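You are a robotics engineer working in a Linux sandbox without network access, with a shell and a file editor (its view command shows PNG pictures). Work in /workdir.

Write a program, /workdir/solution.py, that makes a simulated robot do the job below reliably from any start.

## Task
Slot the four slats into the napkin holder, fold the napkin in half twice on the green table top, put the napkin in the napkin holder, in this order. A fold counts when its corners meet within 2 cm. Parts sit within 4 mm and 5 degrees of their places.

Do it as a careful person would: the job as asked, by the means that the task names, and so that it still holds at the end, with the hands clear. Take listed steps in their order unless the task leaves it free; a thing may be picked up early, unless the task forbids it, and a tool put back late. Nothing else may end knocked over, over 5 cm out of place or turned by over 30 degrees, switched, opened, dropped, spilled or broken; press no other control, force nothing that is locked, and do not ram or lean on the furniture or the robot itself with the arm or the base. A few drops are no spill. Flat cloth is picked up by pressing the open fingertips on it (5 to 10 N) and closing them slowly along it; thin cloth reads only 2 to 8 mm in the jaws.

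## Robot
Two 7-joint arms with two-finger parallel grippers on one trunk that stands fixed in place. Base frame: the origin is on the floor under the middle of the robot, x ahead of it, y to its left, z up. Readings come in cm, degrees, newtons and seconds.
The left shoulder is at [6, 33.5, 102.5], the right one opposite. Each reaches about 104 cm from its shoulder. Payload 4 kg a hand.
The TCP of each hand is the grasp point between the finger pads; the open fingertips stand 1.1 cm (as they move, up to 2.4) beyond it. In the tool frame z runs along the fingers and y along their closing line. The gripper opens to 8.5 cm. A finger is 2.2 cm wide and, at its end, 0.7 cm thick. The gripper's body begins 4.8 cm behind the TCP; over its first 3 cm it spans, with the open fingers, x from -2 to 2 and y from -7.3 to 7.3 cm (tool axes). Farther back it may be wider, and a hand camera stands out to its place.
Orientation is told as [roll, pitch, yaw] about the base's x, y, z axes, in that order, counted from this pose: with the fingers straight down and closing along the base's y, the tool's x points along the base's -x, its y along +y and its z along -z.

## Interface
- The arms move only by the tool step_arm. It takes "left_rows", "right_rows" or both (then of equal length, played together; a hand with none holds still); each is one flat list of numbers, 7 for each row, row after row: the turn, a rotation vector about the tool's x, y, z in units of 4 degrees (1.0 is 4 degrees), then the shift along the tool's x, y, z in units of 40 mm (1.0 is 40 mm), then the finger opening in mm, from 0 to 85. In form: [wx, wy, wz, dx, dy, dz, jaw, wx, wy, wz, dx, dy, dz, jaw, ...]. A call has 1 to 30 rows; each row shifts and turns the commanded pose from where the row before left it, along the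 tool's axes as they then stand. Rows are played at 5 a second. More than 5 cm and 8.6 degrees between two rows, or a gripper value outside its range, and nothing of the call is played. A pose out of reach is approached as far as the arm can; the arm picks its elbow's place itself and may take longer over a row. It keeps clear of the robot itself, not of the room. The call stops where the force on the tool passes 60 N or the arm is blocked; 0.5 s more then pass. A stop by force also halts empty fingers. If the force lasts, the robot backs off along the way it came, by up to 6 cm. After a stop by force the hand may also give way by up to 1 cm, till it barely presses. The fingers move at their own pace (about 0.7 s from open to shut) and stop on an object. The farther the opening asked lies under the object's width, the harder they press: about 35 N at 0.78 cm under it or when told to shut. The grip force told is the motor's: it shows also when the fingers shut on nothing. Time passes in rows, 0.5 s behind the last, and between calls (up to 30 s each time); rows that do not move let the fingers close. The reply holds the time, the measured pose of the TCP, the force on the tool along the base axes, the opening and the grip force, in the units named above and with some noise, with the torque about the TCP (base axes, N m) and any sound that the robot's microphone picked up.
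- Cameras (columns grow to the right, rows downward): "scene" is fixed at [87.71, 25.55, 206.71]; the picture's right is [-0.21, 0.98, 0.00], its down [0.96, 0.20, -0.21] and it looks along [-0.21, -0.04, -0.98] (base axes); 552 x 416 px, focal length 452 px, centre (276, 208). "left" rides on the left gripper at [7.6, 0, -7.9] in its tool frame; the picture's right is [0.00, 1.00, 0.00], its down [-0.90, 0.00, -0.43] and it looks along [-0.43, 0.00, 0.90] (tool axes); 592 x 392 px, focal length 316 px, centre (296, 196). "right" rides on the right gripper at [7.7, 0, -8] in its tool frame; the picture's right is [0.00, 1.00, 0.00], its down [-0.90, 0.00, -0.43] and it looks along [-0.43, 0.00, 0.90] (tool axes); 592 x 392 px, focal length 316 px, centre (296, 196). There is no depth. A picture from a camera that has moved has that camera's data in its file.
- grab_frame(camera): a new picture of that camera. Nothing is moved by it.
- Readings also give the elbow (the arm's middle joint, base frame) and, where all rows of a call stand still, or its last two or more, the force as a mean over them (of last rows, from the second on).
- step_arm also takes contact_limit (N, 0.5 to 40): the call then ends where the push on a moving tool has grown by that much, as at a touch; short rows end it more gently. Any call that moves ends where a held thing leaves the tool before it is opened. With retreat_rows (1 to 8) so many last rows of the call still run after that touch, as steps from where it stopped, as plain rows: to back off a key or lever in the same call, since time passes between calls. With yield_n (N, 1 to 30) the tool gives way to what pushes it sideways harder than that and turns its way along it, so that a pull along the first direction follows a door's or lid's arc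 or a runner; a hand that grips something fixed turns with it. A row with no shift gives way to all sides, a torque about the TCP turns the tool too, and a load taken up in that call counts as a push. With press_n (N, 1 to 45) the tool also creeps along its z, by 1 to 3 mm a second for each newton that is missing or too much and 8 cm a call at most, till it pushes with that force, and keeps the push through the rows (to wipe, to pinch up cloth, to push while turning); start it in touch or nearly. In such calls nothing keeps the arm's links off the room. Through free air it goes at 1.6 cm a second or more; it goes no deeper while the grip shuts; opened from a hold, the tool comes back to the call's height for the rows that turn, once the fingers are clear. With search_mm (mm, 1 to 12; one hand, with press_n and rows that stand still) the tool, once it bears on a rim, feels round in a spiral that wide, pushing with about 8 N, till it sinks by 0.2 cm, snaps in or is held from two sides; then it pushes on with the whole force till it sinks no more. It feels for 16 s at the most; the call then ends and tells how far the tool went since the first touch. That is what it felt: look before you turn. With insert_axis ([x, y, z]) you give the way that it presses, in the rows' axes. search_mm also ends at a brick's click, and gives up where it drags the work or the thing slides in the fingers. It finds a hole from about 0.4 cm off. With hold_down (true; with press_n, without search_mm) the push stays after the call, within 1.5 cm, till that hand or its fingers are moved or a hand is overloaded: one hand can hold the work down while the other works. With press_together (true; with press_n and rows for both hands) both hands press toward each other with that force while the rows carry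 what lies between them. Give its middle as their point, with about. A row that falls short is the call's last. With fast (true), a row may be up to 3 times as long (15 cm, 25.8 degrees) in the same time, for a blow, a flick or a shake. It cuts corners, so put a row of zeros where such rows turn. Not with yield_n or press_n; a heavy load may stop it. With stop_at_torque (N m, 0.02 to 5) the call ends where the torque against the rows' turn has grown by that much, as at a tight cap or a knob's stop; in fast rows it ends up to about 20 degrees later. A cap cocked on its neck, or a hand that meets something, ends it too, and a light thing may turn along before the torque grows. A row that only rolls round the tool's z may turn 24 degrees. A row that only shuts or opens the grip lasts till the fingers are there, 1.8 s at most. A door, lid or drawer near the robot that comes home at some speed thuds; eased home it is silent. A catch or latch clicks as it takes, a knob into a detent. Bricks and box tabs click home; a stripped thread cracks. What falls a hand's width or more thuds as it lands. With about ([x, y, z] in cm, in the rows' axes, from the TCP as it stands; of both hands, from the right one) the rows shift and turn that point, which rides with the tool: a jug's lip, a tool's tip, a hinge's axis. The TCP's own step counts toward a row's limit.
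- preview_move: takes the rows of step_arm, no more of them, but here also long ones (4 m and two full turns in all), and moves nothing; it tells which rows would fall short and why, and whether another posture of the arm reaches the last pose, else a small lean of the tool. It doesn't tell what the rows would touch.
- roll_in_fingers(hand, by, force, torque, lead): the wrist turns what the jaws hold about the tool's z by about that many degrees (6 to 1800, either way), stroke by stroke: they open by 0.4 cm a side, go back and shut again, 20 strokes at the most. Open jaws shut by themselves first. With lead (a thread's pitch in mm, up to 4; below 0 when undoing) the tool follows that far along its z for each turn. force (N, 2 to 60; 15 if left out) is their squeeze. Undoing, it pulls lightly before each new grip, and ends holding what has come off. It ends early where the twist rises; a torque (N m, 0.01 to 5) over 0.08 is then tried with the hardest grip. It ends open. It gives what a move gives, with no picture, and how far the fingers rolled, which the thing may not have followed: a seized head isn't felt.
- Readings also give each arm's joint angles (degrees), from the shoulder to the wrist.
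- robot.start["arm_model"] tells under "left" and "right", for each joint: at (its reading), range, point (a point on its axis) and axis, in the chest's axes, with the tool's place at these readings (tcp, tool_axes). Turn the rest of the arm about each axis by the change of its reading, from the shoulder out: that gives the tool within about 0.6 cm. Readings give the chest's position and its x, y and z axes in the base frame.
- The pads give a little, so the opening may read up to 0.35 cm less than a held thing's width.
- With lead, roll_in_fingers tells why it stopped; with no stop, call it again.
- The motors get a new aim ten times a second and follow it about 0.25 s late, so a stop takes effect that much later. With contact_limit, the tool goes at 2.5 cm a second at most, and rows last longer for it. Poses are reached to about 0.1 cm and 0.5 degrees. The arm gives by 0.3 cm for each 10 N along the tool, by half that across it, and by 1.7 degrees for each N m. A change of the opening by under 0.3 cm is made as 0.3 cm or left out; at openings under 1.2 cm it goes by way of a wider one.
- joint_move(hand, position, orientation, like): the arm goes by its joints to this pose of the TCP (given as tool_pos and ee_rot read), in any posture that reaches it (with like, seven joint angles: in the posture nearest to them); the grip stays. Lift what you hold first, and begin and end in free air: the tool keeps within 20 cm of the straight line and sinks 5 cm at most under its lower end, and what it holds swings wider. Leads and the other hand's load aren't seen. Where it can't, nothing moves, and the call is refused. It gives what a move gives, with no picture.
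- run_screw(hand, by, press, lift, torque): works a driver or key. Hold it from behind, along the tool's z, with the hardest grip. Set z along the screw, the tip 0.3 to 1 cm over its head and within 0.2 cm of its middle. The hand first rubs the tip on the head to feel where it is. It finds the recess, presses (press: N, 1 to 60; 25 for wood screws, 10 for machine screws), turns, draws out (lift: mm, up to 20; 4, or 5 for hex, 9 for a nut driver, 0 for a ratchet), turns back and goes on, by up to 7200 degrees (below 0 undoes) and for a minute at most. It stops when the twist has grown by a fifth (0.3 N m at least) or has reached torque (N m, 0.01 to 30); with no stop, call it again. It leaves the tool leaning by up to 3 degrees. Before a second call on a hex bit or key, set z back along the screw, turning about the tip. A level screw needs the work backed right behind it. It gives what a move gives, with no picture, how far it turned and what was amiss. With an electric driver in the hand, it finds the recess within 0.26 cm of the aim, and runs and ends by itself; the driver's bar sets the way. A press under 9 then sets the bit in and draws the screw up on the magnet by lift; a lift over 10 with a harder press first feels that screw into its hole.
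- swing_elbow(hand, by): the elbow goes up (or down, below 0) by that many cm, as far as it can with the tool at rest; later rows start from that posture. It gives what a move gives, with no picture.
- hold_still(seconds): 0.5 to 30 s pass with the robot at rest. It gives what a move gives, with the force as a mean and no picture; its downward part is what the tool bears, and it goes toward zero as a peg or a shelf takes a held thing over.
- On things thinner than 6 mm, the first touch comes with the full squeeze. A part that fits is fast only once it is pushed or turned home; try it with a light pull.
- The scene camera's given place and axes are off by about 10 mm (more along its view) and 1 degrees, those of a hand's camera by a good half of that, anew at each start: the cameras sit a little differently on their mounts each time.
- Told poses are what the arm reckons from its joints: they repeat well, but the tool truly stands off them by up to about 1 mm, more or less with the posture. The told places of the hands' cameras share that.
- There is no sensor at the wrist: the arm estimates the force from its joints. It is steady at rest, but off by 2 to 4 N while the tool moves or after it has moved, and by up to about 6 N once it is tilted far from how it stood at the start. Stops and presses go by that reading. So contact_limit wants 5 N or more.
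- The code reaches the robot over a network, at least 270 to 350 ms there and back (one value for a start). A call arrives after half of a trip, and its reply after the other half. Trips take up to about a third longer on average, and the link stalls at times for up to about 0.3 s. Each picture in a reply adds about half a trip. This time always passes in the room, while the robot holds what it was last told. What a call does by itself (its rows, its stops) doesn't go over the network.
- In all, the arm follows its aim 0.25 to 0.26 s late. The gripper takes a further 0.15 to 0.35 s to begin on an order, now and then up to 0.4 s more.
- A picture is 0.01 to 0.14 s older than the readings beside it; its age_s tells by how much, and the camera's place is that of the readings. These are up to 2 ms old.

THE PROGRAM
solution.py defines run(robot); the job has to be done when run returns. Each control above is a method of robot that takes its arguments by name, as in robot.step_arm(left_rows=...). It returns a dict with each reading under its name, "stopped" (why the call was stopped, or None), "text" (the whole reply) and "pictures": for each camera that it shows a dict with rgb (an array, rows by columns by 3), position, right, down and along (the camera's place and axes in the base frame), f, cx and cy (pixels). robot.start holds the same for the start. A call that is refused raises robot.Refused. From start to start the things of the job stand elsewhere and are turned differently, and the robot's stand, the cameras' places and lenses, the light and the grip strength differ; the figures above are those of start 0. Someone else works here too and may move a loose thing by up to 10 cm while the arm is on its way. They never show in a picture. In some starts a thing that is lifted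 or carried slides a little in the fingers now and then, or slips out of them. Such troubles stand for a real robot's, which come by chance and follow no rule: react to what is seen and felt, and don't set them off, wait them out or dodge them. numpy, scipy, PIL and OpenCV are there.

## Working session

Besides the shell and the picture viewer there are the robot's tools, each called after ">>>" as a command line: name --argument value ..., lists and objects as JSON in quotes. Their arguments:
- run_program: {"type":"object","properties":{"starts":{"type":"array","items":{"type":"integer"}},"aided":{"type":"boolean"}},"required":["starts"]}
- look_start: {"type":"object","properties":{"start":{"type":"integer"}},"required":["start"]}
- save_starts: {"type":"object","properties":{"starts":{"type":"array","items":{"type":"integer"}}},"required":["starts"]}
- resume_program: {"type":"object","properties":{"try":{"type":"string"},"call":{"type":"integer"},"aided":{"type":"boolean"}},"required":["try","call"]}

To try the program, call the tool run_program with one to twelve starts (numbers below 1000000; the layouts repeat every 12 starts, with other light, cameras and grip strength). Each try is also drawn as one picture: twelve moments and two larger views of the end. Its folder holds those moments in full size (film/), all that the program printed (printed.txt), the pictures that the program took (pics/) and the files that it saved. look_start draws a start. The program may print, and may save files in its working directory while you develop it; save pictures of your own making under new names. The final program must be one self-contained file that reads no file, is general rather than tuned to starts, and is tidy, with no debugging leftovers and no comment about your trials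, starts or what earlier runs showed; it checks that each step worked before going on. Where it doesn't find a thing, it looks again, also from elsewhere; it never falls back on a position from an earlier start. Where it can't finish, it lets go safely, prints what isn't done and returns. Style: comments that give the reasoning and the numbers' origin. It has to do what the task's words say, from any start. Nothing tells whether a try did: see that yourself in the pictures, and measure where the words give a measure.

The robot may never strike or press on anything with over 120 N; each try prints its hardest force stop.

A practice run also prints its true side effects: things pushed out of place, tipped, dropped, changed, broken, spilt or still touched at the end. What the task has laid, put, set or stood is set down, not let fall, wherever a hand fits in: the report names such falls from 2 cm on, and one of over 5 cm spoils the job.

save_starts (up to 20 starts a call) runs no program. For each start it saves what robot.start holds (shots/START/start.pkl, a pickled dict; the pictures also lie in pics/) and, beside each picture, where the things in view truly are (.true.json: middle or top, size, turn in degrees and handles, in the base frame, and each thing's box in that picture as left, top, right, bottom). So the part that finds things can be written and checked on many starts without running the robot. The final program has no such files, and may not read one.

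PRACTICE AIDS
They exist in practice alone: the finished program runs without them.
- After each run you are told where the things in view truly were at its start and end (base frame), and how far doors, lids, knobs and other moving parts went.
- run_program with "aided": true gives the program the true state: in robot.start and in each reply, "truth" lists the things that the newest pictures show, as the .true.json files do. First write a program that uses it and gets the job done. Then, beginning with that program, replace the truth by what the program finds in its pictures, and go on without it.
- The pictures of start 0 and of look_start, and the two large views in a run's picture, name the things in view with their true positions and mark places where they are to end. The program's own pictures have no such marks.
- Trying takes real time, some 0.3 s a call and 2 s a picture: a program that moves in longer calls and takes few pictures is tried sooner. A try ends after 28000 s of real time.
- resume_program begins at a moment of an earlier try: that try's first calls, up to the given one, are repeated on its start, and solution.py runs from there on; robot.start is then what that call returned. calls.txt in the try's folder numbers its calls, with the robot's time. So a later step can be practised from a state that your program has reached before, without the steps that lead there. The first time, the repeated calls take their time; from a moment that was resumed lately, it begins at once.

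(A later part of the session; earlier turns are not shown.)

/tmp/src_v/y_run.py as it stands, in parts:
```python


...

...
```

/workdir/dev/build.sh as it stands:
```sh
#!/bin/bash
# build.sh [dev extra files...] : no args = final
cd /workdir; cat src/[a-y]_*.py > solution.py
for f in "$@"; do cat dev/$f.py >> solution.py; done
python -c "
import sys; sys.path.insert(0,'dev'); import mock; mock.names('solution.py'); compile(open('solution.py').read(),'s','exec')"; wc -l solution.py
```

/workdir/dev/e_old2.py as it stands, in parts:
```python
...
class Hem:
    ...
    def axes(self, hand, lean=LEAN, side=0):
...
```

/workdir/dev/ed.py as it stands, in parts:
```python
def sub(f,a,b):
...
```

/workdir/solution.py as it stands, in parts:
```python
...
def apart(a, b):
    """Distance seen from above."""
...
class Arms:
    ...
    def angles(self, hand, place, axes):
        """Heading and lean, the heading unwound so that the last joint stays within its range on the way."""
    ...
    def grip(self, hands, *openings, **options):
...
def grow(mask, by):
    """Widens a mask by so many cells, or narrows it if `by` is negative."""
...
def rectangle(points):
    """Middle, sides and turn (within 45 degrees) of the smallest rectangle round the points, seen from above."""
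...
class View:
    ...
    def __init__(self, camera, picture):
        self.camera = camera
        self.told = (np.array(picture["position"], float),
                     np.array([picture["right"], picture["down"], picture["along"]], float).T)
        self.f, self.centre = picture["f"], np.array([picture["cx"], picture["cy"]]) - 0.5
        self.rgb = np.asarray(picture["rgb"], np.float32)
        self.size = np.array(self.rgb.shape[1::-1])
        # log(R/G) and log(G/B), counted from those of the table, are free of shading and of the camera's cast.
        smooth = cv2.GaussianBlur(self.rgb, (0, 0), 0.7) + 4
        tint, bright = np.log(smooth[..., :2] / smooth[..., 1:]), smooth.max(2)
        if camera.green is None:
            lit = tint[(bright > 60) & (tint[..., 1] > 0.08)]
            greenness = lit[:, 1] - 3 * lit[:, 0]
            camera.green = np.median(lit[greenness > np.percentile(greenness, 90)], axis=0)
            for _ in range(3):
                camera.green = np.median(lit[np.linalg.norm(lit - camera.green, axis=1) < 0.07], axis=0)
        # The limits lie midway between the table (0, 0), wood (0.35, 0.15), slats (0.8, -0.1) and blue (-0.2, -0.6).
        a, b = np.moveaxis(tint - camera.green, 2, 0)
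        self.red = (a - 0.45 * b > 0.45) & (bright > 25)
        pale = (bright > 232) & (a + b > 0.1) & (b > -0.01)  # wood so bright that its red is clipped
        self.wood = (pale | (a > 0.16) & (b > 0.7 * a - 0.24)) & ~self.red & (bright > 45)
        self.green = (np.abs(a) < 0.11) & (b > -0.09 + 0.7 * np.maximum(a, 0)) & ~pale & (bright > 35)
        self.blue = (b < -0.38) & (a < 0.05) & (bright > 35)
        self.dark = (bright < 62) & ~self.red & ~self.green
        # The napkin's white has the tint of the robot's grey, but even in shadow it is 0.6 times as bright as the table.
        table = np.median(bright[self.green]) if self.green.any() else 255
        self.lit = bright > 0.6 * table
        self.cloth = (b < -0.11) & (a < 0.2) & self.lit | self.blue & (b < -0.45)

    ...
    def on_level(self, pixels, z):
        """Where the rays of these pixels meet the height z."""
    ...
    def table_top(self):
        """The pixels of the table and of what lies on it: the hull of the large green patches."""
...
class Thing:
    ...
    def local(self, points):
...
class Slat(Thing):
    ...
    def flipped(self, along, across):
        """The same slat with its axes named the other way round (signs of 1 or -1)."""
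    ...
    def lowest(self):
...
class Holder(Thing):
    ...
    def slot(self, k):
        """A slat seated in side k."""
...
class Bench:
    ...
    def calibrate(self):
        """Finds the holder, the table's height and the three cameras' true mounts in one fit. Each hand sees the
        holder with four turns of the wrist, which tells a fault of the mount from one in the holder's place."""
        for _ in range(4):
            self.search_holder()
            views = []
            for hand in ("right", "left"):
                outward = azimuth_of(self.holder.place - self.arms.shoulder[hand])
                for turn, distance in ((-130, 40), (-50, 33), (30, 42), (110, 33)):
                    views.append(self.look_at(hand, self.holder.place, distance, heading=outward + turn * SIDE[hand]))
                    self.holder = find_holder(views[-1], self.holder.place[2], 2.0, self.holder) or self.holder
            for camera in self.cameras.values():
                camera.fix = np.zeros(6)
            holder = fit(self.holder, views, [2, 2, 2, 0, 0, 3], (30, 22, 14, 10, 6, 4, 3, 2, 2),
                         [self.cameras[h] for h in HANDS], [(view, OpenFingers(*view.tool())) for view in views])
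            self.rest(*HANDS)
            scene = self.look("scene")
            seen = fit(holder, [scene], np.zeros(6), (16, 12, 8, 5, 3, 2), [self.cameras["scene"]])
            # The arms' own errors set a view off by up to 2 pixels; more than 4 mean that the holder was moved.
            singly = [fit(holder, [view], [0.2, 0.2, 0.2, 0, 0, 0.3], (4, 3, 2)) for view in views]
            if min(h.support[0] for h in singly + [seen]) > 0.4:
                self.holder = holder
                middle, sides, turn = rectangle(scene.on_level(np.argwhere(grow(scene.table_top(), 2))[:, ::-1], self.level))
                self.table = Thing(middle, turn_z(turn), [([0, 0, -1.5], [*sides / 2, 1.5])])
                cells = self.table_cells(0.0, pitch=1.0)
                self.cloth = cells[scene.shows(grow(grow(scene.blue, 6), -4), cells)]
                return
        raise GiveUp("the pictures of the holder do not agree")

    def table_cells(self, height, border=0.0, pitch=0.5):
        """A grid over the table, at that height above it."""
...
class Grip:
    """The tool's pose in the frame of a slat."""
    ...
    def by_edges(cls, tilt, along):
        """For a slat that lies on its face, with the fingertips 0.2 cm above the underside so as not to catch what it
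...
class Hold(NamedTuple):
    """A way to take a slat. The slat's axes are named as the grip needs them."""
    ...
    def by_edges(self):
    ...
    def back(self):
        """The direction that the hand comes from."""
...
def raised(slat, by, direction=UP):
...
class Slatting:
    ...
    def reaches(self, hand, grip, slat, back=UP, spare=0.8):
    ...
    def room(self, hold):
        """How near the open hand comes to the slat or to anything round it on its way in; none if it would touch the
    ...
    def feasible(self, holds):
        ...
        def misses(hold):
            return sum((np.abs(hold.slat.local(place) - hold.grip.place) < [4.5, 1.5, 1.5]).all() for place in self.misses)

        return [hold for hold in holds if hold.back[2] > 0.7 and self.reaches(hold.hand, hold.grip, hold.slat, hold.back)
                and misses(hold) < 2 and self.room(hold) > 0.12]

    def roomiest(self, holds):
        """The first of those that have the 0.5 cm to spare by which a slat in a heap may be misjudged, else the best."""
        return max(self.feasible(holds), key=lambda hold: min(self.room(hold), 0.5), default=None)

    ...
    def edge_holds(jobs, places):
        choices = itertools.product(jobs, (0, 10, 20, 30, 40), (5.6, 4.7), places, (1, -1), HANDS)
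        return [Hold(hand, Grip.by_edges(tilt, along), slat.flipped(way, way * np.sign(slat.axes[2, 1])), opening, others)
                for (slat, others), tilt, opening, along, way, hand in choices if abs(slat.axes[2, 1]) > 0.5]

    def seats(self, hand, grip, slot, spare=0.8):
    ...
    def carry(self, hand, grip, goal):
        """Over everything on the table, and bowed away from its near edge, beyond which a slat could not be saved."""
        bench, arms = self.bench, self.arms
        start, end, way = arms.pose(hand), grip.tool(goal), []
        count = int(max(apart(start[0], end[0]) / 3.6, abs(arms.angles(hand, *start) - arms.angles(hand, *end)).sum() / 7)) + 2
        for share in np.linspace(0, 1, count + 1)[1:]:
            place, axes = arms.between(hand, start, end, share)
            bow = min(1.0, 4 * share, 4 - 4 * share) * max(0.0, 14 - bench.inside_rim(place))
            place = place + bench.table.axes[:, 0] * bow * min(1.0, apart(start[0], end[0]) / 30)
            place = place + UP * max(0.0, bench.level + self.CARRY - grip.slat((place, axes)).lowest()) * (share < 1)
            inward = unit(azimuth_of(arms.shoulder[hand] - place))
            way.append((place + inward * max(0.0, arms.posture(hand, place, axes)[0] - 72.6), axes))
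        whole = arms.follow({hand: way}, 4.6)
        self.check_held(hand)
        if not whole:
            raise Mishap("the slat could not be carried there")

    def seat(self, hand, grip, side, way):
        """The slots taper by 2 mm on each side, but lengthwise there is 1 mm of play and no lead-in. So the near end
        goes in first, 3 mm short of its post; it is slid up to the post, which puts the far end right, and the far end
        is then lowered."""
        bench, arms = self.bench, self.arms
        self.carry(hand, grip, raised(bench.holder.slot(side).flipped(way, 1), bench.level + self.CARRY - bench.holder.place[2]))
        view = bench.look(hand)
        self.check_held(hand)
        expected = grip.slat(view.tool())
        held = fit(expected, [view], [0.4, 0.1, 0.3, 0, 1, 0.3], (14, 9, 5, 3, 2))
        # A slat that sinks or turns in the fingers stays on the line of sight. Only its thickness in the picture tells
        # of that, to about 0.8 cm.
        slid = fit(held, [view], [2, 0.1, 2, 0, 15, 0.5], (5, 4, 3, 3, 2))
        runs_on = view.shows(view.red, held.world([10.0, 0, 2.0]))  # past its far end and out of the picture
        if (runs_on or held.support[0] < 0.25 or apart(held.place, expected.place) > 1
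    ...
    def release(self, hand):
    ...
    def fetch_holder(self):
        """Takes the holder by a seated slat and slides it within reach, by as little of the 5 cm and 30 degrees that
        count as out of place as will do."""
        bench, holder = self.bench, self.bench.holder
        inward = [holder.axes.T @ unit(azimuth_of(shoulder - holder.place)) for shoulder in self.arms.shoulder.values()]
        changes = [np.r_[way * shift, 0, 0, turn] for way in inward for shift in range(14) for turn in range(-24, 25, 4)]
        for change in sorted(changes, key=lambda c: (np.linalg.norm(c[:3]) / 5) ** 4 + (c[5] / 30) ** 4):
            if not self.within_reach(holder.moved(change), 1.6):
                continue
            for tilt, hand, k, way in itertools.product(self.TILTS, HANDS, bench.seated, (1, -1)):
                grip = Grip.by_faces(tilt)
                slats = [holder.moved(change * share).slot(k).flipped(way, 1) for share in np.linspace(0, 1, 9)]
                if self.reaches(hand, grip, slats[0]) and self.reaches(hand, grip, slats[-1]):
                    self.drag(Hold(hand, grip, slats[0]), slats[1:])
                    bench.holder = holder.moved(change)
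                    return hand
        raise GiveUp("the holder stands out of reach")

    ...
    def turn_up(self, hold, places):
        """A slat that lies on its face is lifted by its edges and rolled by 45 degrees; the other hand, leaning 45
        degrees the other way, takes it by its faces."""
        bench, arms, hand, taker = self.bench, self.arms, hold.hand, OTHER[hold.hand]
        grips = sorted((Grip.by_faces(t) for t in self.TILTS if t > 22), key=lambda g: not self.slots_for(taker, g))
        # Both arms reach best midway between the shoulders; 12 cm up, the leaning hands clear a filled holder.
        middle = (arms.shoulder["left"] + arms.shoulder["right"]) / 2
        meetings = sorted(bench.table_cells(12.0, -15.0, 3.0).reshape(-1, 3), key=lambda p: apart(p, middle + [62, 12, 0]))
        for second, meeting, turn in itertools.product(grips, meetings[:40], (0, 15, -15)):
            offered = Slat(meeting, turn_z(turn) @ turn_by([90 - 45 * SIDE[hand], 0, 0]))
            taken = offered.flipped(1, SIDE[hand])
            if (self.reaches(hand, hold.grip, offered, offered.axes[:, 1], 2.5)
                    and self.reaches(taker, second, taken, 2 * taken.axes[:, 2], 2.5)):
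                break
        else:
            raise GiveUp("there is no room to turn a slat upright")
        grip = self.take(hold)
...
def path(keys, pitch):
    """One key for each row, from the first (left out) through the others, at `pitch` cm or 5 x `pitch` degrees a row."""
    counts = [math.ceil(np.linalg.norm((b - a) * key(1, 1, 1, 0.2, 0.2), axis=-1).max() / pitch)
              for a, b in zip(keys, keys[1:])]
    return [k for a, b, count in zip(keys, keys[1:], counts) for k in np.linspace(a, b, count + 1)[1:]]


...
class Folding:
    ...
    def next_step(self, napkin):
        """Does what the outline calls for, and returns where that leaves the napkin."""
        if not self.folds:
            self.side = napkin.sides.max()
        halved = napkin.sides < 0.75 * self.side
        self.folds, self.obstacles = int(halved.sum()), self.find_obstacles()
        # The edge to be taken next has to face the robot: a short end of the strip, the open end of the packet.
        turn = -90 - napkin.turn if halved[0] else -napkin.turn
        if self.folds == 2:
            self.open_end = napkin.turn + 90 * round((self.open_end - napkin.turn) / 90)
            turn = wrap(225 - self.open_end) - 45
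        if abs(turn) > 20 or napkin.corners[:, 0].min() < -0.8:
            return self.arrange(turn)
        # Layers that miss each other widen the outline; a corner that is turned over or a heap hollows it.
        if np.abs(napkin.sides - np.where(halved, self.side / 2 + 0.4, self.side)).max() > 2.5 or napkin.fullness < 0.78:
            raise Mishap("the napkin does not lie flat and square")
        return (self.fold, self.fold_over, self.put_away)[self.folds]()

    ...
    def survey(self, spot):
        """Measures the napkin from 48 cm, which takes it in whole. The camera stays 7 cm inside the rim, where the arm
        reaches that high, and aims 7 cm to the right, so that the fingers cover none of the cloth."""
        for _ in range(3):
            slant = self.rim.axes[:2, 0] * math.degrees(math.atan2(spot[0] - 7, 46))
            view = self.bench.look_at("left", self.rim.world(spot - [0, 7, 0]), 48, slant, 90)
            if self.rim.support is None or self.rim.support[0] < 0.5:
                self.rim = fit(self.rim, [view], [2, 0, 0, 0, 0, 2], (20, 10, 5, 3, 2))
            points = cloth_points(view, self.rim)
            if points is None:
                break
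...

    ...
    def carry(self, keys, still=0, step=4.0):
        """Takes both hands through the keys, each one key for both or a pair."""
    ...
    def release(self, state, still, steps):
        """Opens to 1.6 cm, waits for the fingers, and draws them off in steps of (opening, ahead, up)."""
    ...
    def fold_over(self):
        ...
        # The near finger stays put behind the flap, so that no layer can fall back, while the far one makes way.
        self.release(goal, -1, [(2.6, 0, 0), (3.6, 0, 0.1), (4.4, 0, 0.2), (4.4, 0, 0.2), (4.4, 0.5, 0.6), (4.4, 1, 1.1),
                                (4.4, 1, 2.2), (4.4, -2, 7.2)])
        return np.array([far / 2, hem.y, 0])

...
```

View /workdir/runs/041_start54/film.png

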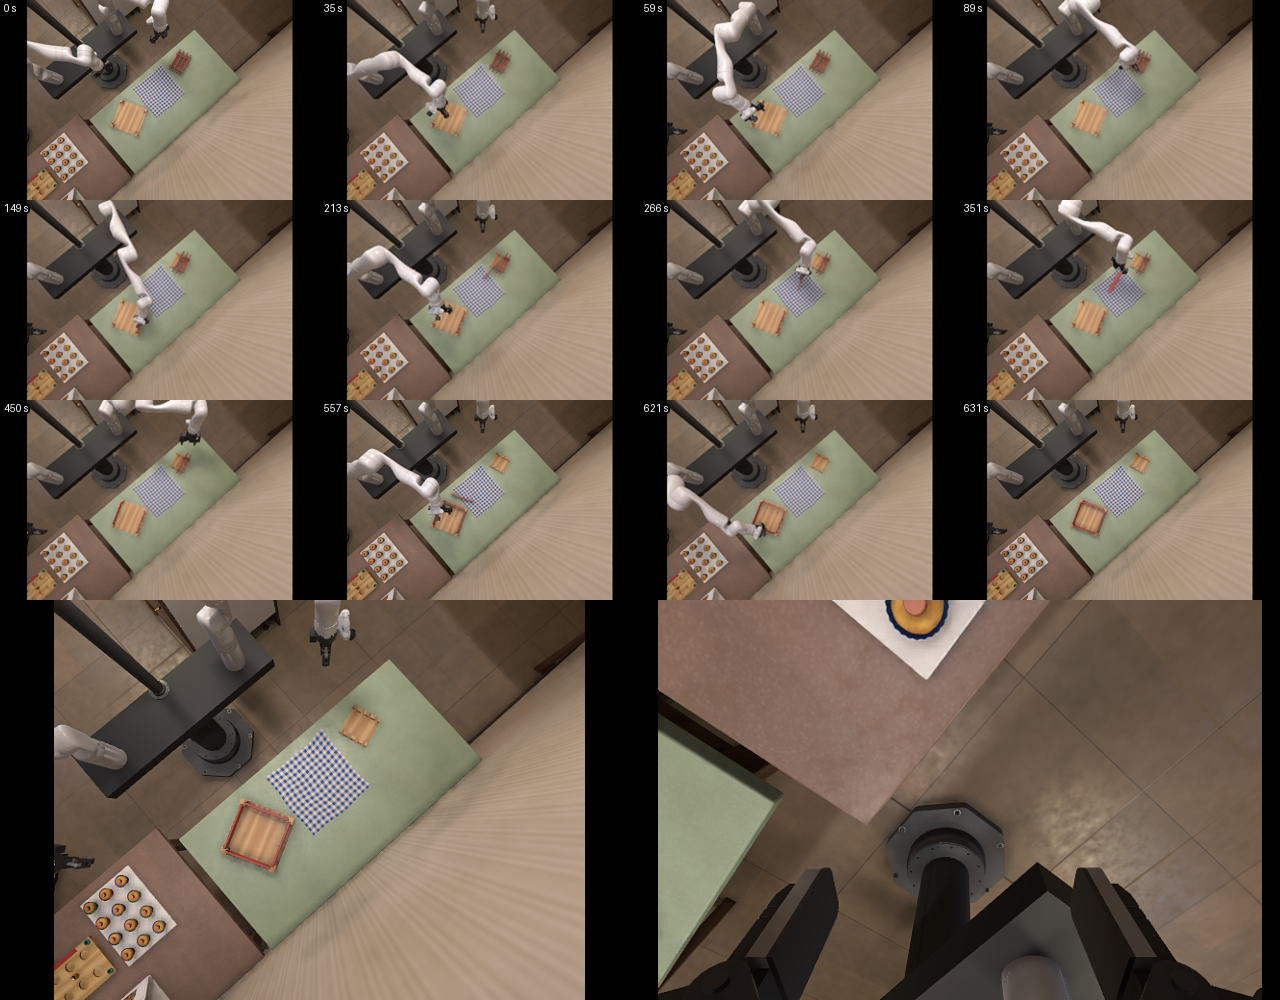

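View /workdir/runs/041_start63/film.png

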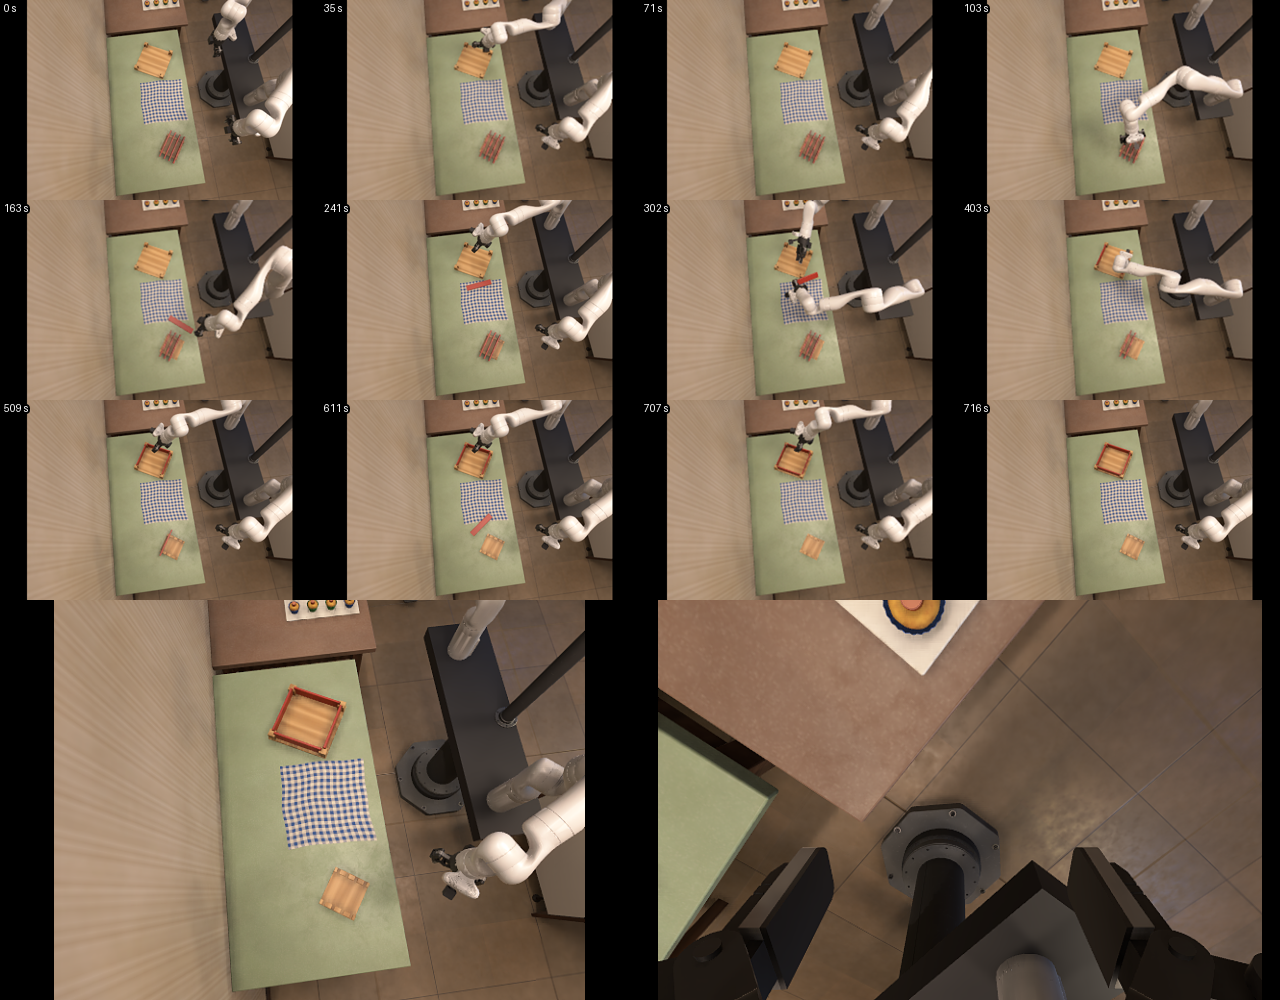

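```bash
cd /workdir; cat dev/z_dev.py dev/cl.py dev/drop.py dev/lg.sh; cat dev/cs.py
```

```text
# ================= DEV ONLY
import pickle as _pk, time as _tm, traceback as _tb, functools as _ft, os as _os
_LOG = open('log.txt', 'w'); _REC = open('rec.pkl', 'wb'); _S = {'n': 0, 't': 0, 'depth': 0, 'truth': None}
def _fmt(x):
    if isinstance(x, Holder): return f"H{x.place.round(2).tolist()} y{azimuth_of(x.axes[:,0]):.2f} s{None if x.support is None else x.support.round(2).tolist()}"
    if isinstance(x, Slat): return f"S{x.place.round(2).tolist()} y{azimuth_of(x.axes[:,0]):.1f} p{math.degrees(math.asin(np.clip(x.axes[2,0],-1,1))):.1f} r{math.degrees(math.atan2(x.axes[2,1],x.axes[2,2])):.1f} s{None if x.support is None else x.support.round(2).tolist()}"
    if isinstance(x, Grip): return f"G{x.place.round(2).tolist()}{split_axes(x.axes).round(1).tolist()}"
    if isinstance(x, View): return 'view'
    if isinstance(x, np.ndarray): return str(x.round(2).tolist()) if x.size <= 24 else f'arr{x.shape}'
    if isinstance(x, (float, np.floating)): return f'{x:.2f}'
    if isinstance(x, dict): return '{' + ', '.join(f'{k}:{_fmt(v)}' for k, v in x.items()) + '}'
    if isinstance(x, (list, tuple)): return '[' + ', '.join(map(_fmt, x[:6])) + (f' ..{len(x)}' if len(x) > 6 else '') + ']'
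    if hasattr(x, 'brief'): return x.brief()
    return str(x)[:90] if not str(x).startswith('<') else type(x).__name__
def log(*a):
    _LOG.write(f"{_S['n']:4d} {_S['t']:6.1f} " + '  ' * _S['depth'] + ' '.join(x if isinstance(x, str) else _fmt(x) for x in a) + '\n'); _LOG.flush()
def _trace(owner, *names):
    for name in names:
        f = owner[name] if isinstance(owner, dict) else getattr(owner, name)
        def make(f, name):
            def g(*a, **k):
                args = a if isinstance(owner, dict) else a[1:]
                log('>', name, *args, *([k] if k else [])); _S['depth'] += 1; t = _tm.process_time()
                try: r = f(*a, **k)
                finally: _S['depth'] -= 1
                if r is not None or _tm.process_time() - t > 1: log('<', name, r, f'cpu{_tm.process_time()-t:.1f}')
                return r
            return g
        if isinstance(owner, dict): owner[name] = make(f, name)
        else: setattr(owner, name, make(f, name))
def _init(s, *a):
    Exception.__init__(s, *a); log('!!', type(s).__name__, *a, [f'{f.name}:{f.lineno}' for f in _tb.extract_stack()[:-1] if f.name != 'g'][-4:])
Mishap.__init__ = GiveUp.__init__ = _init
_fit = fit
def fit(thing, views, freedom, *a, **k):
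    r = _fit(thing, views, freedom, *a, **k)
    who = _tb.extract_stack()[-2].name
    if who in ('close_on', 'seat', 'calibrate', 'inspect_holder'): log('fit', r, 'd', thing.local(r.place))
    return r
def _truth(T):
    out = []
    for t in T:
        if t['name'] == 'napkin': out.append(f"N{t['own_corners']} top{t['top_z']}")
        elif 'centre' in t and t['name'] in ('side slat', 'napkin holder', 'slotted block') and _S.get('all', 1): out.append(f"{t['name'][:2]}{t['centre']}{t['yaw']}/{t['tilt']}")
    return ' '.join(out).replace(', ', ',')
class _Proxy:
    def __init__(s, robot):
        s._r = robot; s.Refused = robot.Refused
        s.start = robot.start; s._rec('start', {}, robot.start)
    def _rec(s, name, k, r):
        q = dict(r); q['pictures'] = {c: dict(p, rgb=cv2.imencode('.png', np.asarray(p['rgb']))[1] if name == 'start' else None) for c, p in (r.get('pictures') or {}).items()}
        _pk.dump((name, k, q), _REC); _REC.flush()
        if r.get('truth'): _S['truth'] = r['truth']
    def __getattr__(s, name):
        f = getattr(s._r, name)
        def g(**k):
            r = f(**k); _S['n'] += 1; _S['t'] = r.get('time', _S['t']); s._rec(name, k, r)
            if name == 'grab_frame': log('pic', k['camera'], _truth(r.get('truth') or []))
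            elif name == 'step_arm':
                hs = [h for h in HANDS if h + '_rows' in k]
                def pose(h):
                    R = Rotation.from_euler('xyz', r[h + '_ee_rot'], degrees=True).as_matrix() @ np.diag([-1., 1, -1])
                    return f"{h[0]}{r[h+'_tool_pos']}{split_axes(R).round().astype(int).tolist()} F{r[h+'_contact_force']} w{r[h+'_width']} j{np.round(r[h+'_joint angles'][4:]).astype(int).tolist()}".replace(', ', ',')
                extra = [l for l in r['text'].split('\n') if 'stops so far' not in l and not l.startswith(('time', 'left_', 'right_', 'chest', 'left joints', 'right joints'))]
                log('mv', len(k[hs[0] + '_rows']) // 7, *[pose(h) for h in hs], *[f'{a}={v}' for a, v in k.items() if 'rows' not in a], *[('## ' + l[:200]) for l in extra if l.strip()])
            elif name != 'hold_still': log('@@', name, k, r['text'][:0])
            return r
        return g
_trace(globals(), 'find_slats')
_trace(Bench, 'search_holder', 'calibrate', 'inspect_holder')
_trace(Slatting, 'loose_spots', 'handle', 'take', 'close_on', 'carry', 'seat', 'stand', 'turn_up', 'shift', 'let_go', 'set_down')
_run = run
def run(robot):
    try: _run(_Proxy(robot))
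    except Exception:
        log(_tb.format_exc()); print(_tb.format_exc()[-600:])
    log('end')
_fmt0 = _fmt
def _fmt(x):
    if isinstance(x, Hold): return f"<{x.hand} {_fmt(x.grip)} {_fmt(x.slat)} o{x.opening}>"
    return _fmt0(x)

def _brief(s):
    return f"O m{_F.rim.world(s.middle)[:2].round(1).tolist()} s{s.sides.round(1).tolist()} t{s.turn:.1f} f{s.fullness:.2f} c{_F.rim.world(s.corners)[:, :2].round(1).tolist()}".replace(', ', ',')
Outline.brief = _brief
_fi = Folding.__init__
def _fi2(s, b):
    global _F; _F = s; _S['all'] = 0; _fi(s, b)
Folding.__init__ = _fi2
_fit2 = fit
def fit(thing, views, freedom, *a, **k):
    r = _fit(thing, views, freedom, *a, **k)
    who = _tb.extract_stack()[-2].name
    if who in ('close_on', 'seat', 'calibrate', 'inspect_holder', 'put_away', '<genexpr>') : log('fit', r, 'd', thing.local(r.place))
    if who == 'survey': log('rim', r.place, azimuth_of(r.axes[:, 0]), r.support)
    return r
_cc = cloth_corner
def cloth_corner(view, rim, expected, outward):
    c = _cc(view, rim, expected, outward)
    log('corner', 'left' if outward[1] > 0 else 'right', rim.world(expected), c is not None and rim.world(c)); return c
_rel = Folding.release
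def _release(s, *a):
    if PEEK:
        for h in HANDS: s.bench.robot.grab_frame(camera=h)
    _rel(s, *a)
Folding.release = _release
_trace(Folding, 'survey', 'arrange', 'to_rim', 'fold', 'fold_over', 'put_away', 'lies_inside', 'let_go', 'lane', 'search')
_LAY={(66.6,-10.3):0,(68.3,-7.4):1,(67.8,-7.4):2,(73.1,-8.2):3,(71.3,-13.0):4,(64.1,-9.2):5,(70.8,-8.5):6,(74.6,-11.8):7,(66.6,-6.0):8,(72.5,-11.8):9,(71.2,-7.2):10,(69.6,-6.3):11}
_cal = Bench.calibrate
def _cal2(bench):
    _cal(bench)
    L = _S['L'] = min(_LAY.items(), key=lambda e: apart(bench.holder.place[:2], e[0]))[1]
    for k, v in VARIANT.get(L, {}).items(): setattr(Folding, k, v)
    log('variant', L, VARIANT.get(L))
Bench.calibrate = _cal2
_sr = Slatting.run
Slatting.run = lambda s: _sr(s) if SLATS else s.bench.inspect_holder() and None

# forced drops: mostly just after the lift, over the rack
_carry = Slatting.carry; _D = {'n': 0, 'rng': None}
def _dcarry(s, hand, grip, goal):
    if _D['rng'] is None: _D['rng'] = np.random.default_rng([SEED, _S.get('L', 0)])
    rng = _D['rng']
    if s.arms.width(hand) < 2 and _D['n'] < DROPS and rng.random() < (1, 0.5, 0.5, 0.5)[_D['n']] * (0.5 if _D['n'] == 0 and len(s.bench.seated) < 2 else 1):
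        _D['n'] += 1; play = s.arms.play
        def p2(rows, **o):
            r = rows[hand]; u = rng.random()
            k = int(rng.integers(0, 5)) if u < EARLY else len(r) - int(rng.integers(0, 6)) if u < EARLY + LATE else int(len(r) * rng.random())
            k = max(0, min(k, len(r) - 1))
            for row in r[k:]: row[6] = 16.0
            rows[hand] = r[:k + 2]; log('DROP', k, len(r)); play(rows, **o); s.arms.play = play
            s.arms.grip([hand], 0, 0); return False
        s.arms.play = p2
    return _carry(s, hand, grip, goal)
Slatting.carry = _dcarry
_trace(Slatting, 'drag', 'fetch_holder')
def _nofold(s): s.search(); s.bench.look('scene')
if not NAPKIN: Folding.run = _nofold
#!/bin/bash
# lg.sh RUN from to [width] [exclude]
awk -v a=$2 -v b=$3 '$1>=a && $1<=b' /workdir/runs/$1/log.txt | grep -v -E "${5:-pic |fit S.*s\[0.0\]}" | sed -E 's/ sNone//g; s/ +/ /g; s/## stopped in row ([0-9]+) \([a-z]+ hand\): the force on the tool changed.*/TOUCH\1/; s/ cpu0\..//' | cut -c1-${4:-170}
"""cloth summary: cs.py runglob"""
import sys,glob,re,json,itertools,numpy as np
for d in sorted(glob.glob(f'/workdir/runs/{sys.argv[1]}')):
    print('==',d.split('/')[-1]); N=None; want=False; last=None
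    for l in open(d+'/log.txt'):
        n=l.split()[0] if l.strip() else ''
        m=re.search(r'N(\[\[.*?\]\]) top([\d.]+)',l)
        if m: N=np.array(json.loads(m[1])); top=m[2]
        if re.search(r'!!|Error|variant|##(?!.*changed by)',l): print(' ',re.sub(r' +',' ',l.strip() if '##' not in l else n+' '+l[l.index('##'):].strip())[:170])
        if re.search(r'> (fold|slide|put_away)',l): want=re.search(r'> (\w+)',l)[1]
        if ' corner ' in l:
            e=re.findall(r'\[[^\]]*\]',l); h=l.split()[3]; low=N[N[:,2]<76.5]
            if len(e)>1:
                c=np.array(json.loads(e[1])); near=low[np.linalg.norm(low[:,:2]-c[:2],axis=1)<5]
                print('   ',n,h,'seen-exp',(c-json.loads(e[0]))[:2].round(1),'true-seen',(near-c)[:,:2].round(1).tolist())
            else: print('   ',n,h,'NOT SEEN')
        if want and ('< survey' in l or '< inspect_holder' in l and want=='put_away'):
            P=[(i,j) for i,j in itertools.combinations(range(4),2) if np.linalg.norm(N[i]-N[j])<7]
            s=re.search(r's\[.*f[\d.]+',l)
            if len(P)==6: g='max %.1f '%max(np.linalg.norm(N[i]-N[j]) for i,j in P)+str((N-N[N[:,2].argmin()]).round(1).tolist()).replace(' ','')
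            else: g=' '.join(str((N[i]-N[j])[:2].round(1).tolist()).replace(' ','') for i,j in P)
            if want!='slide' or P or float(top)>74.5: print('  ',n,want,g,'top',top,s[0] if s else '')
            want=False
```

```bash
cd /workdir; dev/lg.sh 041_start56 142 182 230 'zzzz'; cat runs/041_start56/printed.txt | head -20
```

```text
 142 346.4 mv 13 l[38.91,55.53,99.31][50,0,0] F[-0.7,0.6,0.4] w8.48 j[-4,66,-11]
 142 346.4 > seat right G[0.18, 0.0, 2.0][0.0, 30.1, 0.0] 2 1
 142 346.4 > carry right G[0.18, 0.0, 2.0][0.0, 30.1, 0.0] S[56.27, -6.19, 85.99] y-89.0 p0.0 r0.0
 142 346.4 DROP 28 29
 143 353.6 mv 29 r[56.37,-6.44,87.95][-89,1,-30] F[3.2,-0.3,-0.5] w1.57 j[-28,92,-104]
 144 355.2 mv 2 r[56.37,-6.43,87.95][-89,1,-30] F[3.3,-0.3,-0.5] w0.0 j[-28,92,-104]
 144 355.2 !! Mishap the slat slipped out [seat:1174, _dcarry:1874, carry:1165, check_held:1150]
 144 355.2 > let_go
 145 359.0 mv 14 r[38.9,-55.45,99.4][-50,0,0] F[1.7,1.4,0.4] w8.51 j[-19,69,5]
 145 359.0 > inspect_holder None
 146 362.8 mv 15 r[64.66,-3.34,100.28][-51,16,-20] F[1.7,-2.1,0.4] w8.51 j[-19,89,-71]
 148 364.1 pic right na[66.6,-6.0,76.1]-89.0/0 si[63.9,50.5,77.8]-109.0/0 si[67.3,55.4,76.6]-113.0/0 si[66.4,4.4,77.0]-179.0/0 si[56.2,-6.1,78.7]-89.0/172 N[[57.2,40.8,74.1],[58.5,8.6,74.1],[90.8,9.2,74.1],[89.5,41.5,74.1]] top74.
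 148 364.1 fit H[66.72, -5.99, 74.99] y0.92 s[0.77] d [0.0, 0.01, 0.0]
 148 364.1 fit S[77.17, -5.82, 76.99] y90.9 p0.0 r0.0 s[0.0] d [0.0, 0.0, 0.0]
 148 364.1 fit S[66.55, 4.46, 76.99] y-179.1 p0.0 r0.0 s[0.88] d [0.0, -0.01, -0.0]
 148 364.1 fit S[56.27, -6.16, 76.99] y-89.1 p0.0 r0.0 s[0.08] d [0.0, -0.0, 0.0]
 148 364.1 fit S[66.89, -16.44, 76.99] y0.9 p0.0 r0.0 s[0.0] d [0.0, 0.0, 0.0]
 148 364.1 fit H[66.72, -5.99, 74.99] y0.92 s[0.77] d [-0.0, 0.0, 0.0]
 148 364.1 < inspect_holder view
 149 364.1 pic scene na[66.6,-6.0,76.1]-89.0/0 si[63.9,50.5,77.8]-109.0/0 si[67.3,55.4,76.6]-113.0/0 si[66.4,4.4,77.0]-179.0/0 si[56.2,-6.1,78.7]-89.0/172 N[[57.2,40.8,74.1],[58.5,8.6,74.1],[90.8,9.2,74.1],[89.5,41.5,74.1]] top74.
 149 364.1 > loose_spots [view, view]
 149 364.1 < loose_spots [[55.32, -6.12, 75.99], [65.02, 53.28, 75.99]]
 150 368.1 mv 10 r[56.38,-15.92,94.3][-90,-3,13] F[1.4,1.0,-0.6] w8.51 j[-43,79,-74]
 152 369.4 pic right na[66.6,-6.0,76.1]-89.0/0 si[63.9,50.5,77.8]-109.0/0 si[67.3,55.4,76.6]-113.0/0 si[66.4,4.4,77.0]-179.0/0 si[56.2,-6.1,78.7]-89.0/172 N[[57.2,40.8,74.1],[58.5,8.6,74.1],[90.8,9.2,74.1],[89.5,41.5,74.1]] top74.
 153 376.8 mv 30 r[48.32,-1.51,94.31][126,8,-7] F[2.1,-0.5,0.1] w8.51 j[7,65,83]
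 154 378.2 mv 3 r[47.47,-0.05,94.3][148,9,-9] F[1.3,-1.1,0.4] w8.51 j[12,67,98]
 156 379.5 pic right na[66.6,-6.0,76.1]-89.0/0 si[63.9,50.5,77.8]-109.0/0 si[67.3,55.4,76.6]-113.0/0 si[66.4,4.4,77.0]-179.0/0 si[56.2,-6.1,78.7]-89.0/172 N[[57.2,40.8,74.1],[58.5,8.6,74.1],[90.8,9.2,74.1],[89.5,41.5,74.1]] top74.
 157 381.9 mv 5 r[58.27,-7.83,96.5][149,-22,13] F[0.3,3.0,-0.5] w8.51 j[-12,104,128]
 159 383.2 pic right na[66.6,-6.0,76.1]-89.0/0 si[63.9,50.5,77.8]-109.0/0 si[67.3,55.4,76.6]-113.0/0 si[66.4,4.4,77.0]-179.0/0 si[56.2,-6.1,78.7]-89.0/172 N[[57.2,40.8,74.1],[58.5,8.6,74.1],[90.8,9.2,74.1],[89.5,41.5,74.1]] top74.
 159 383.2 > find_slats [view, view, view] [55.32, -6.12, 75.99] 73.99 [S[66.55, 4.46, 76.99] y-179.1 p0.0 r0.0]
 159 383.2 < find_slats [S[56.29, -6.15, 78.54] y-88.9 p7.6 r0.0 s[0.91, 0.6, 0.96]]
 159 383.2 > handle [S[56.29, -6.15, 78.54] y-88.9 p7.6 r0.0 s[0.91, 0.6, 0.96]] [H[66.72, -5.99, 74.99] y0.92 s[0.77]]
 159 383.2 > take <left G[0.2, 0.0, 2.0][0.0, 30.0, 0.0] S[56.29, -6.15, 78.54] y-88.9 p7.6 r0.0 o2.0>
 160 391.4 mv 29 r[38.98,-55.53,99.33][-50,0,0] F[1.0,0.4,-1.0] w8.51 j[-16,69,2]
 160 391.4 > close_on <left G[0.2, 0.0, 2.0][0.0, 30.0, 0.0] S[56.29, -6.15, 78.54] y-88.9 p7.6 r0.0 o2.0> [0.40, 0.20, 0.15, 1, 1, 1]
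 161 396.8 mv 23 l[56.44,-5.22,86.93][-89,1,-38] F[-0.5,2.0,0.3] w6.48 j[-11,35,76]
 163 398.1 pic left na[66.6,-6.0,76.1]-89.0/0 si[63.9,50.5,77.8]-109.0/0 si[67.3,55.4,76.6]-113.0/0 si[66.4,4.4,77.0]-179.0/0 si[56.2,-6.1,78.7]-89.0/172 N[[57.2,40.8,74.1],[58.5,8.6,74.1],[90.8,9.2,74.1],[89.5,41.5,74.1]] top74.1
 163 398.1 fit S[56.07, -6.02, 78.52] y-88.7 p7.7 r0.0 s[0.95] d [-0.14, -0.22, -0.01]
 164 400.7 mv 4 l[56.0,-5.5,84.17][-89,1,-37] F[0.0,1.7,3.0] w2.03 j[-11,31,76]
 165 403.0 mv 5 l[56.09,-5.93,80.57][-89,1,-38] F[1.3,0.4,4.1] w2.03 j[-10,27,78] contact_limit=9
 166 405.0 mv 3 l[56.11,-5.92,80.6][-89,1,-38] F[1.2,-0.1,4.5] w0.88 j[-10,27,78]
 166 405.0 < close_on G[0.18, 0.0, 2.07][0.0, 30.0, 0.0]
 167 406.8 mv 5 l[56.04,-5.91,89.26][-89,0,-38] F[1.1,0.9,-2.9] w0.92 j[-13,37,74]
 167 406.8 < take G[0.18, 0.0, 2.07][0.0, 30.0, 0.0]
 167 406.8 > seat left G[0.18, 0.0, 2.07][0.0, 30.0, 0.0] 2 1
 167 406.8 > carry left G[0.18, 0.0, 2.07][0.0, 30.0, 0.0] S[56.27, -6.16, 85.99] y-89.1 p0.0 r0.0
 168 408.2 mv 3 l[56.38,-6.33,88.11][-89,2,-30] F[-0.5,3.7,2.3] w0.88 j[-8,40,67] ## heard: thud
 170 409.5 pic left na[65.9,-3.6,76.1]-93.0/0 si[63.9,50.5,77.8]-109.0/0 si[67.3,55.4,76.6]-113.0/0 si[66.6,6.8,77.0]177.0/0 si[56.5,-6.3,86.2]-89.0/179 N[[57.2,40.8,74.1],[58.5,8.6,74.1],[90.8,9.2,74.1],[89.5,41.5,74.1]] top74.1
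 170 409.5 fit S[56.37, -6.18, 86.09] y-88.9 p0.1 r0.5 s[0.72] d [0.04, -0.0, 0.05]
 170 409.5 fit S[56.37, -6.16, 86.27] y-88.9 p-1.2 r0.5 s[0.74] d [-0.01, 0.0, 0.18]
 170 409.5 !! Mishap the holder is no longer where it was [run:938, next_slat:983, handle:1082, seat:1189]
 170 409.5 > let_go
 171 409.5 pic scene na[65.9,-3.6,76.1]-93.0/0 si[63.9,50.5,77.8]-109.0/0 si[67.3,55.4,76.6]-113.0/0 si[66.6,6.8,77.0]177.0/0 si[56.5,-6.3,86.2]-89.0/179 N[[57.2,40.8,74.1],[58.5,8.6,74.1],[90.8,9.2,74.1],[89.5,41.5,74.1]] top74.1
 171 409.5 > set_down left [S[85.32, -6.9, 75.99] y90.0 p0.0 r0.0, S[85.32, -6.9, 75.99] y-90.0 p-0.0 r-0.0, S[85.32, -4.4, 75.99] y90.0 p0.0 r0.0, S[85.32, -4.4, 75.99] y-90.0 p-0.0 r-0.0, S[85.31, -9.4, 75.99] y90.0 p0.0 r0.0, S
 171 409.5 > stand left G[0.18, 0.0, 2.07][0.0, 30.0, 0.0] S[57.85, 25.63, 75.99] y-90.0 p-0.0 r-0.0
 171 409.5 > carry left G[0.18, 0.0, 2.07][0.0, 30.0, 0.0] S[57.85, 25.63, 85.99] y-90.0 p-0.0 r-0.0
 172 414.6 mv 10 l[57.94,25.42,88.12][-90,0,-30] F[0.7,1.2,0.5] w0.88 j[-8,55,97]
 173 416.2 mv 4 l[57.87,25.41,80.2][-90,0,-30] F[-0.1,0.9,2.0] w0.88 j[-6,45,100]
 174 418.2 mv 6 l[57.89,25.3,77.94][-90,0,-30] F[0.4,1.5,7.8] w0.88 j[-5,43,101] contact_limit=8
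 175 420.6 mv 3 l[57.88,25.35,77.92][-90,0,-30] F[0.4,2.0,3.5] w2.39 j[-5,43,101]
 176 421.8 mv 2 l[57.89,25.43,81.67][-90,0,-30] F[-0.1,2.3,0.3] w2.39 j[-6,47,100]
 177 423.3 mv 3 l[57.91,25.45,87.71][-90,0,-30] F[0.9,0.9,-0.1] w5.99 j[-7,55,97]
 178 428.5 mv 22 l[39.12,55.69,99.25][50,0,0] F[-0.4,-0.2,-0.8] w8.48 j[-4,66,-11]
 178 428.5 > inspect_holder None
 179 432.3 mv 15 r[64.7,-3.39,100.3][-51,16,-20] F[1.8,-0.8,1.2] w8.51 j[-9,87,-76]
 181 433.6 pic right na[65.9,-3.6,76.1]-93.0/0 si[63.9,50.5,77.8]-109.0/0 si[67.3,55.4,76.6]-113.0/0 si[66.6,6.8,77.0]177.0/0 si[58.0,25.4,76.0]-90.0/180 N[[57.4,41.4,74.1],[58.1,9.1,74.1],[90.4,9.2,74.1],[89.6,41.5,74.1]] top74.1
 181 433.6 fit H[65.95, -5.36, 74.99] y-2.90 s[0.34] d [-0.76, 0.64, 0.0]
 181 433.6 fit S[76.48, -4.12, 76.99] y86.8 p0.0 r0.0 s[0.0] d [0.0, 0.0, 0.0]
 181 433.6 fit S[66.64, 6.9, 76.99] y176.8 p0.0 r0.0 s[0.83] d [-0.01, -0.0, 0.0]
 181 433.6 fit S[55.61, -2.95, 76.99] y-93.2 p0.0 r0.0 s[0.0] d [0.0, 0.0, 0.0]
 181 433.6 fit S[65.46, -13.97, 76.99] y-3.2 p0.0 r0.0 s[0.0] d [0.0, 0.0, 0.0]
 181 433.6 fit H[66.05, -3.53, 74.99] y-3.22 s[0.98] d [-0.0, -0.0, 0.0]
 181 433.6 < inspect_holder view
 182 433.6 pic scene na[65.9,-3.6,76.1]-93.0/0 si[63.9,50.5,77.8]-109.0/0 si[67.3,55.4,76.6]-113.0/0 si[66.6,6.8,77.0]177.0/0 si[58.0,25.4,76.0]-90.0/180 N[[57.4,41.4,74.1],[58.1,9.1,74.1],[90.4,9.2,74.1],[89.6,41.5,74.1]] top74.1
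 182 433.6 > loose_spots [view, view]
 182 433.6 < loose_spots [[57.85, 25.13, 75.99], [65.02, 53.28, 75.99]]
```

```bash
cd /workdir; awk 'length>120 {print FILENAME":"FNR": "length}' src/*.py; cat dev/ed.py; python -m pyflakes --version; python -m pycodestyle --version
```

```text
src/b_vision.py:66: 121
src/c_bench.py:134: 125
src/d_slats.py:160: 123
src/d_slats.py:162: 121
src/d_slats.py:166: 121
src/d_slats.py:177: 122
src/d_slats.py:311: 127
src/d_slats.py:329: 129
src/d_slats.py:380: 121
src/d_slats.py:407: 123
src/e_napkin.py:15: 121
src/e_napkin.py:109: 121
src/e_napkin.py:311: 121
def sub(f,a,b):
    f='/workdir/src/'+f; s=open(f).read(); assert s.count(a)==1,(f,a,s.count(a)); open(f,'w').write(s.replace(a,b))
def between(f,a,b,new):
    f='/workdir/src/'+f; s=open(f).read(); assert s.count(a)==1,(a,s.count(a)); i=s.index(a); j=s.index(b,i); open(f,'w').write(s[:i]+new+s[j:])
A,B,C,D,E,Y='a_head.py b_vision.py c_bench.py d_slats.py e_napkin.py y_run.py'.split()
python3.13: No module named pyflakes
python3.13: No module named pycodestyle
```

```bash
cd /workdir; cp -r src dev/src_041; cat > /tmp/t1.py <<'EOF'
exec(open('/workdir/dev/ed.py').read())
sub(B,"        # The napkin's white has the tint of the robot's grey, but even in shadow it is 0.6 times as bright as the table.",
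      "        # The napkin's white has the tint of the robot's grey, but even in shadow 0.6 of the table's brightness.")
sub(C,"""                middle, sides, turn = rectangle(scene.on_level(np.argwhere(grow(scene.table_top(), 2))[:, ::-1], self.level))
""","""                top = np.argwhere(grow(scene.table_top(), 2))[:, ::-1]
                middle, sides, turn = rectangle(scene.on_level(top, self.level))
""")
sub(D,"""            return sum((np.abs(hold.slat.local(place) - hold.grip.place) < [4.5, 1.5, 1.5]).all() for place in self.misses)

        return [hold for hold in holds if hold.back[2] > 0.7 and self.reaches(hold.hand, hold.grip, hold.slat, hold.back)
                and misses(hold) < 2 and self.room(hold) > 0.12]
""","""            offsets = [np.abs(hold.slat.local(place) - hold.grip.place) for place in self.misses]
            return sum((offset < [4.5, 1.5, 1.5]).all() for offset in offsets)

        return [hold for hold in holds if hold.back[2] > 0.7 and self.reaches(*hold[:3], hold.back)
                and misses(hold) < 2 and self.room(hold) > 0.12]
""")
sub(D,'''"""The first of those that have the 0.5 cm to spare by which a slat in a heap may be misjudged, else the best."""''',
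      '''"""The first that has the 0.5 cm to spare by which a slat in a heap may be misjudged, else the best."""''')
sub(D,"""        return [Hold(hand, Grip.by_edges(tilt, along), slat.flipped(way, way * np.sign(slat.axes[2, 1])), opening, others)
                for (slat, others), tilt, opening, along, way, hand in choices if abs(slat.axes[2, 1]) > 0.5]
""","""        return [Hold(hand, Grip.by_edges(tilt, along), s.flipped(way, way * np.sign(s.axes[2, 1])), opening, others)
                for (s, others), tilt, opening, along, way, hand in choices if abs(s.axes[2, 1]) > 0.5]
""")
sub(D,"""        count = int(max(apart(start[0], end[0]) / 3.6, abs(arms.angles(hand, *start) - arms.angles(hand, *end)).sum() / 7)) + 2
        for share in np.linspace(0, 1, count + 1)[1:]:
""","""        length, turn = apart(start[0], end[0]), np.abs(arms.angles(hand, *start) - arms.angles(hand, *end)).sum()
        for share in np.linspace(0, 1, int(max(length / 3.6, turn / 7)) + 3)[1:]:
""")
sub(D,"bow * min(1.0, apart(start[0], end[0]) / 30)","bow * min(1.0, length / 30)")
sub(D,"""        self.carry(hand, grip, raised(bench.holder.slot(side).flipped(way, 1), bench.level + self.CARRY - bench.holder.place[2]))
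""","""        slot = bench.holder.slot(side).flipped(way, 1)
        self.carry(hand, grip, raised(slot, bench.level + self.CARRY - slot.lowest()))
""")
sub(D,"""        changes = [np.r_[way * shift, 0, 0, turn] for way in inward for shift in range(14) for turn in range(-24, 25, 4)]""",
"""        changes = [np.r_[way * by, 0, 0, turn] for way in inward for by in range(14) for turn in range(-24, 25, 4)]""")
sub(D,"""        middle = (arms.shoulder["left"] + arms.shoulder["right"]) / 2
        meetings = sorted(bench.table_cells(12.0, -15.0, 3.0).reshape(-1, 3), key=lambda p: apart(p, middle + [62, 12, 0]))
""","""        best = (arms.shoulder["left"] + arms.shoulder["right"]) / 2 + [62, 12, 0]
        meetings = sorted(bench.table_cells(12.0, -15.0, 3.0).reshape(-1, 3), key=lambda p: apart(p, best))
""")
sub(E,'''"""One key for each row, from the first (left out) through the others, at `pitch` cm or 5 x `pitch` degrees a row."""''',
      '''"""A key for each row, from the first (left out) through the others, at `pitch` cm or 5 x `pitch` degrees."""''')
sub(E,'''        """Measures the napkin from 48 cm''','''        """Measures the napkin from 48 cm''')
sub(E,"""        # Layers that miss each other widen the outline; a corner that is turned over or a heap hollows it.
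        if np.abs(napkin.sides - np.where(halved, self.side / 2 + 0.4, self.side)).max() > 2.5 or napkin.fullness < 0.78:
""","""        # Layers that miss each other widen the outline; a corner that is turned over or a heap hollows it.
        due = np.where(halved, self.side / 2 + 0.4, self.side)
        if np.abs(napkin.sides - due).max() > 2.5 or napkin.fullness < 0.78:
""")
sub(E,"""        self.release(goal, -1, [(2.6, 0, 0), (3.6, 0, 0.1), (4.4, 0, 0.2), (4.4, 0, 0.2), (4.4, 0.5, 0.6), (4.4, 1, 1.1),
                                (4.4, 1, 2.2), (4.4, -2, 7.2)])
""","""        self.release(goal, -1, [(2.6, 0, 0), (3.6, 0, 0.1), (4.4, 0, 0.2), (4.4, 0, 0.2), (4.4, 0.5, 0.6),
                                (4.4, 1, 1.1), (4.4, 1, 2.2), (4.4, -2, 7.2)])
""")
EOF
python /tmp/t1.py; awk 'length>120 {print FILENAME":"FNR": "length}' src/*.py; dev/build.sh; grep -n -B4 '^# -----' solution.py | cat -A | cut -c1-80 | head -60; cat dev/rp.py
```

```text
1739 solution.py
21-class GiveUp(Exception):$
22-    """The job cannot be finished."""$
23-$
24-$
25:# ---------------------------------------------------------------- geometry$
--$
76-    camera = np.mgrid[6:9.1:1.5, -4.5:4.6:1.5, -6.5:-6].reshape(3, -1).T$
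77-    return np.vstack([rim * [x, side, 1] for x in (-1, 0, 1) for side in (-1,
78-$
79-$
80:# ---------------------------------------------------------------- arms$
--$
201-                      orientation=self.reading[hand + "_ee_rot"], like=[-azi
202-        elif abs(joints[4]) > 20:$
203-            self.call("swing_elbow", hand=hand, by=15)$
204-$
205:# ---------------------------------------------------------------- pictures$
--$
668-    cells = cells[found[0]]$
669-    corner = np.mean([cells[np.argmax(cells[:, :2] @ (outward * w))] for w i
670-    return corner * [1, 1, 0] if np.abs(corner - expected)[:2].max() < 3.6 e
671-$
672:# ---------------------------------------------------------------- the workp
--$
844-                return view$
845-        raise Mishap("the holder could not be measured")$
846-$
847-$
848:# ---------------------------------------------------------------- slats$
--$
1337-                return self.stand(hand, grip, place)$
1338-        raise Mishap("there is no room to set a slat down")$
1339-$
1340-$
1341:# ---------------------------------------------------------------- napkin$
--$
1719-        self.hem = None$
1720-        bench.let_go()$
1721-$
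1722-$
1723:# ---------------------------------------------------------------- the job$
"""replays runs against the current src to catch crashes: rp.py RUN... (stops where the calls differ)"""
exec(open('/workdir/dev/lib.py').read())
for d in sys.argv[1:]:
    r=Replay(d)
    # the dev build's extra pictures before a release are skipped
    rel=Folding.release
    def peek(s,*a):
        while r.R[r.i+1][0]=='grab_frame': r.i+=1
        rel(s,*a)
    Folding.release=peek
    try: run(r); print(d,'end',r.i,len(r.R))
    except Replay.End as e: print(d,'differs',e,len(r.R))
    Folding.release=rel
```

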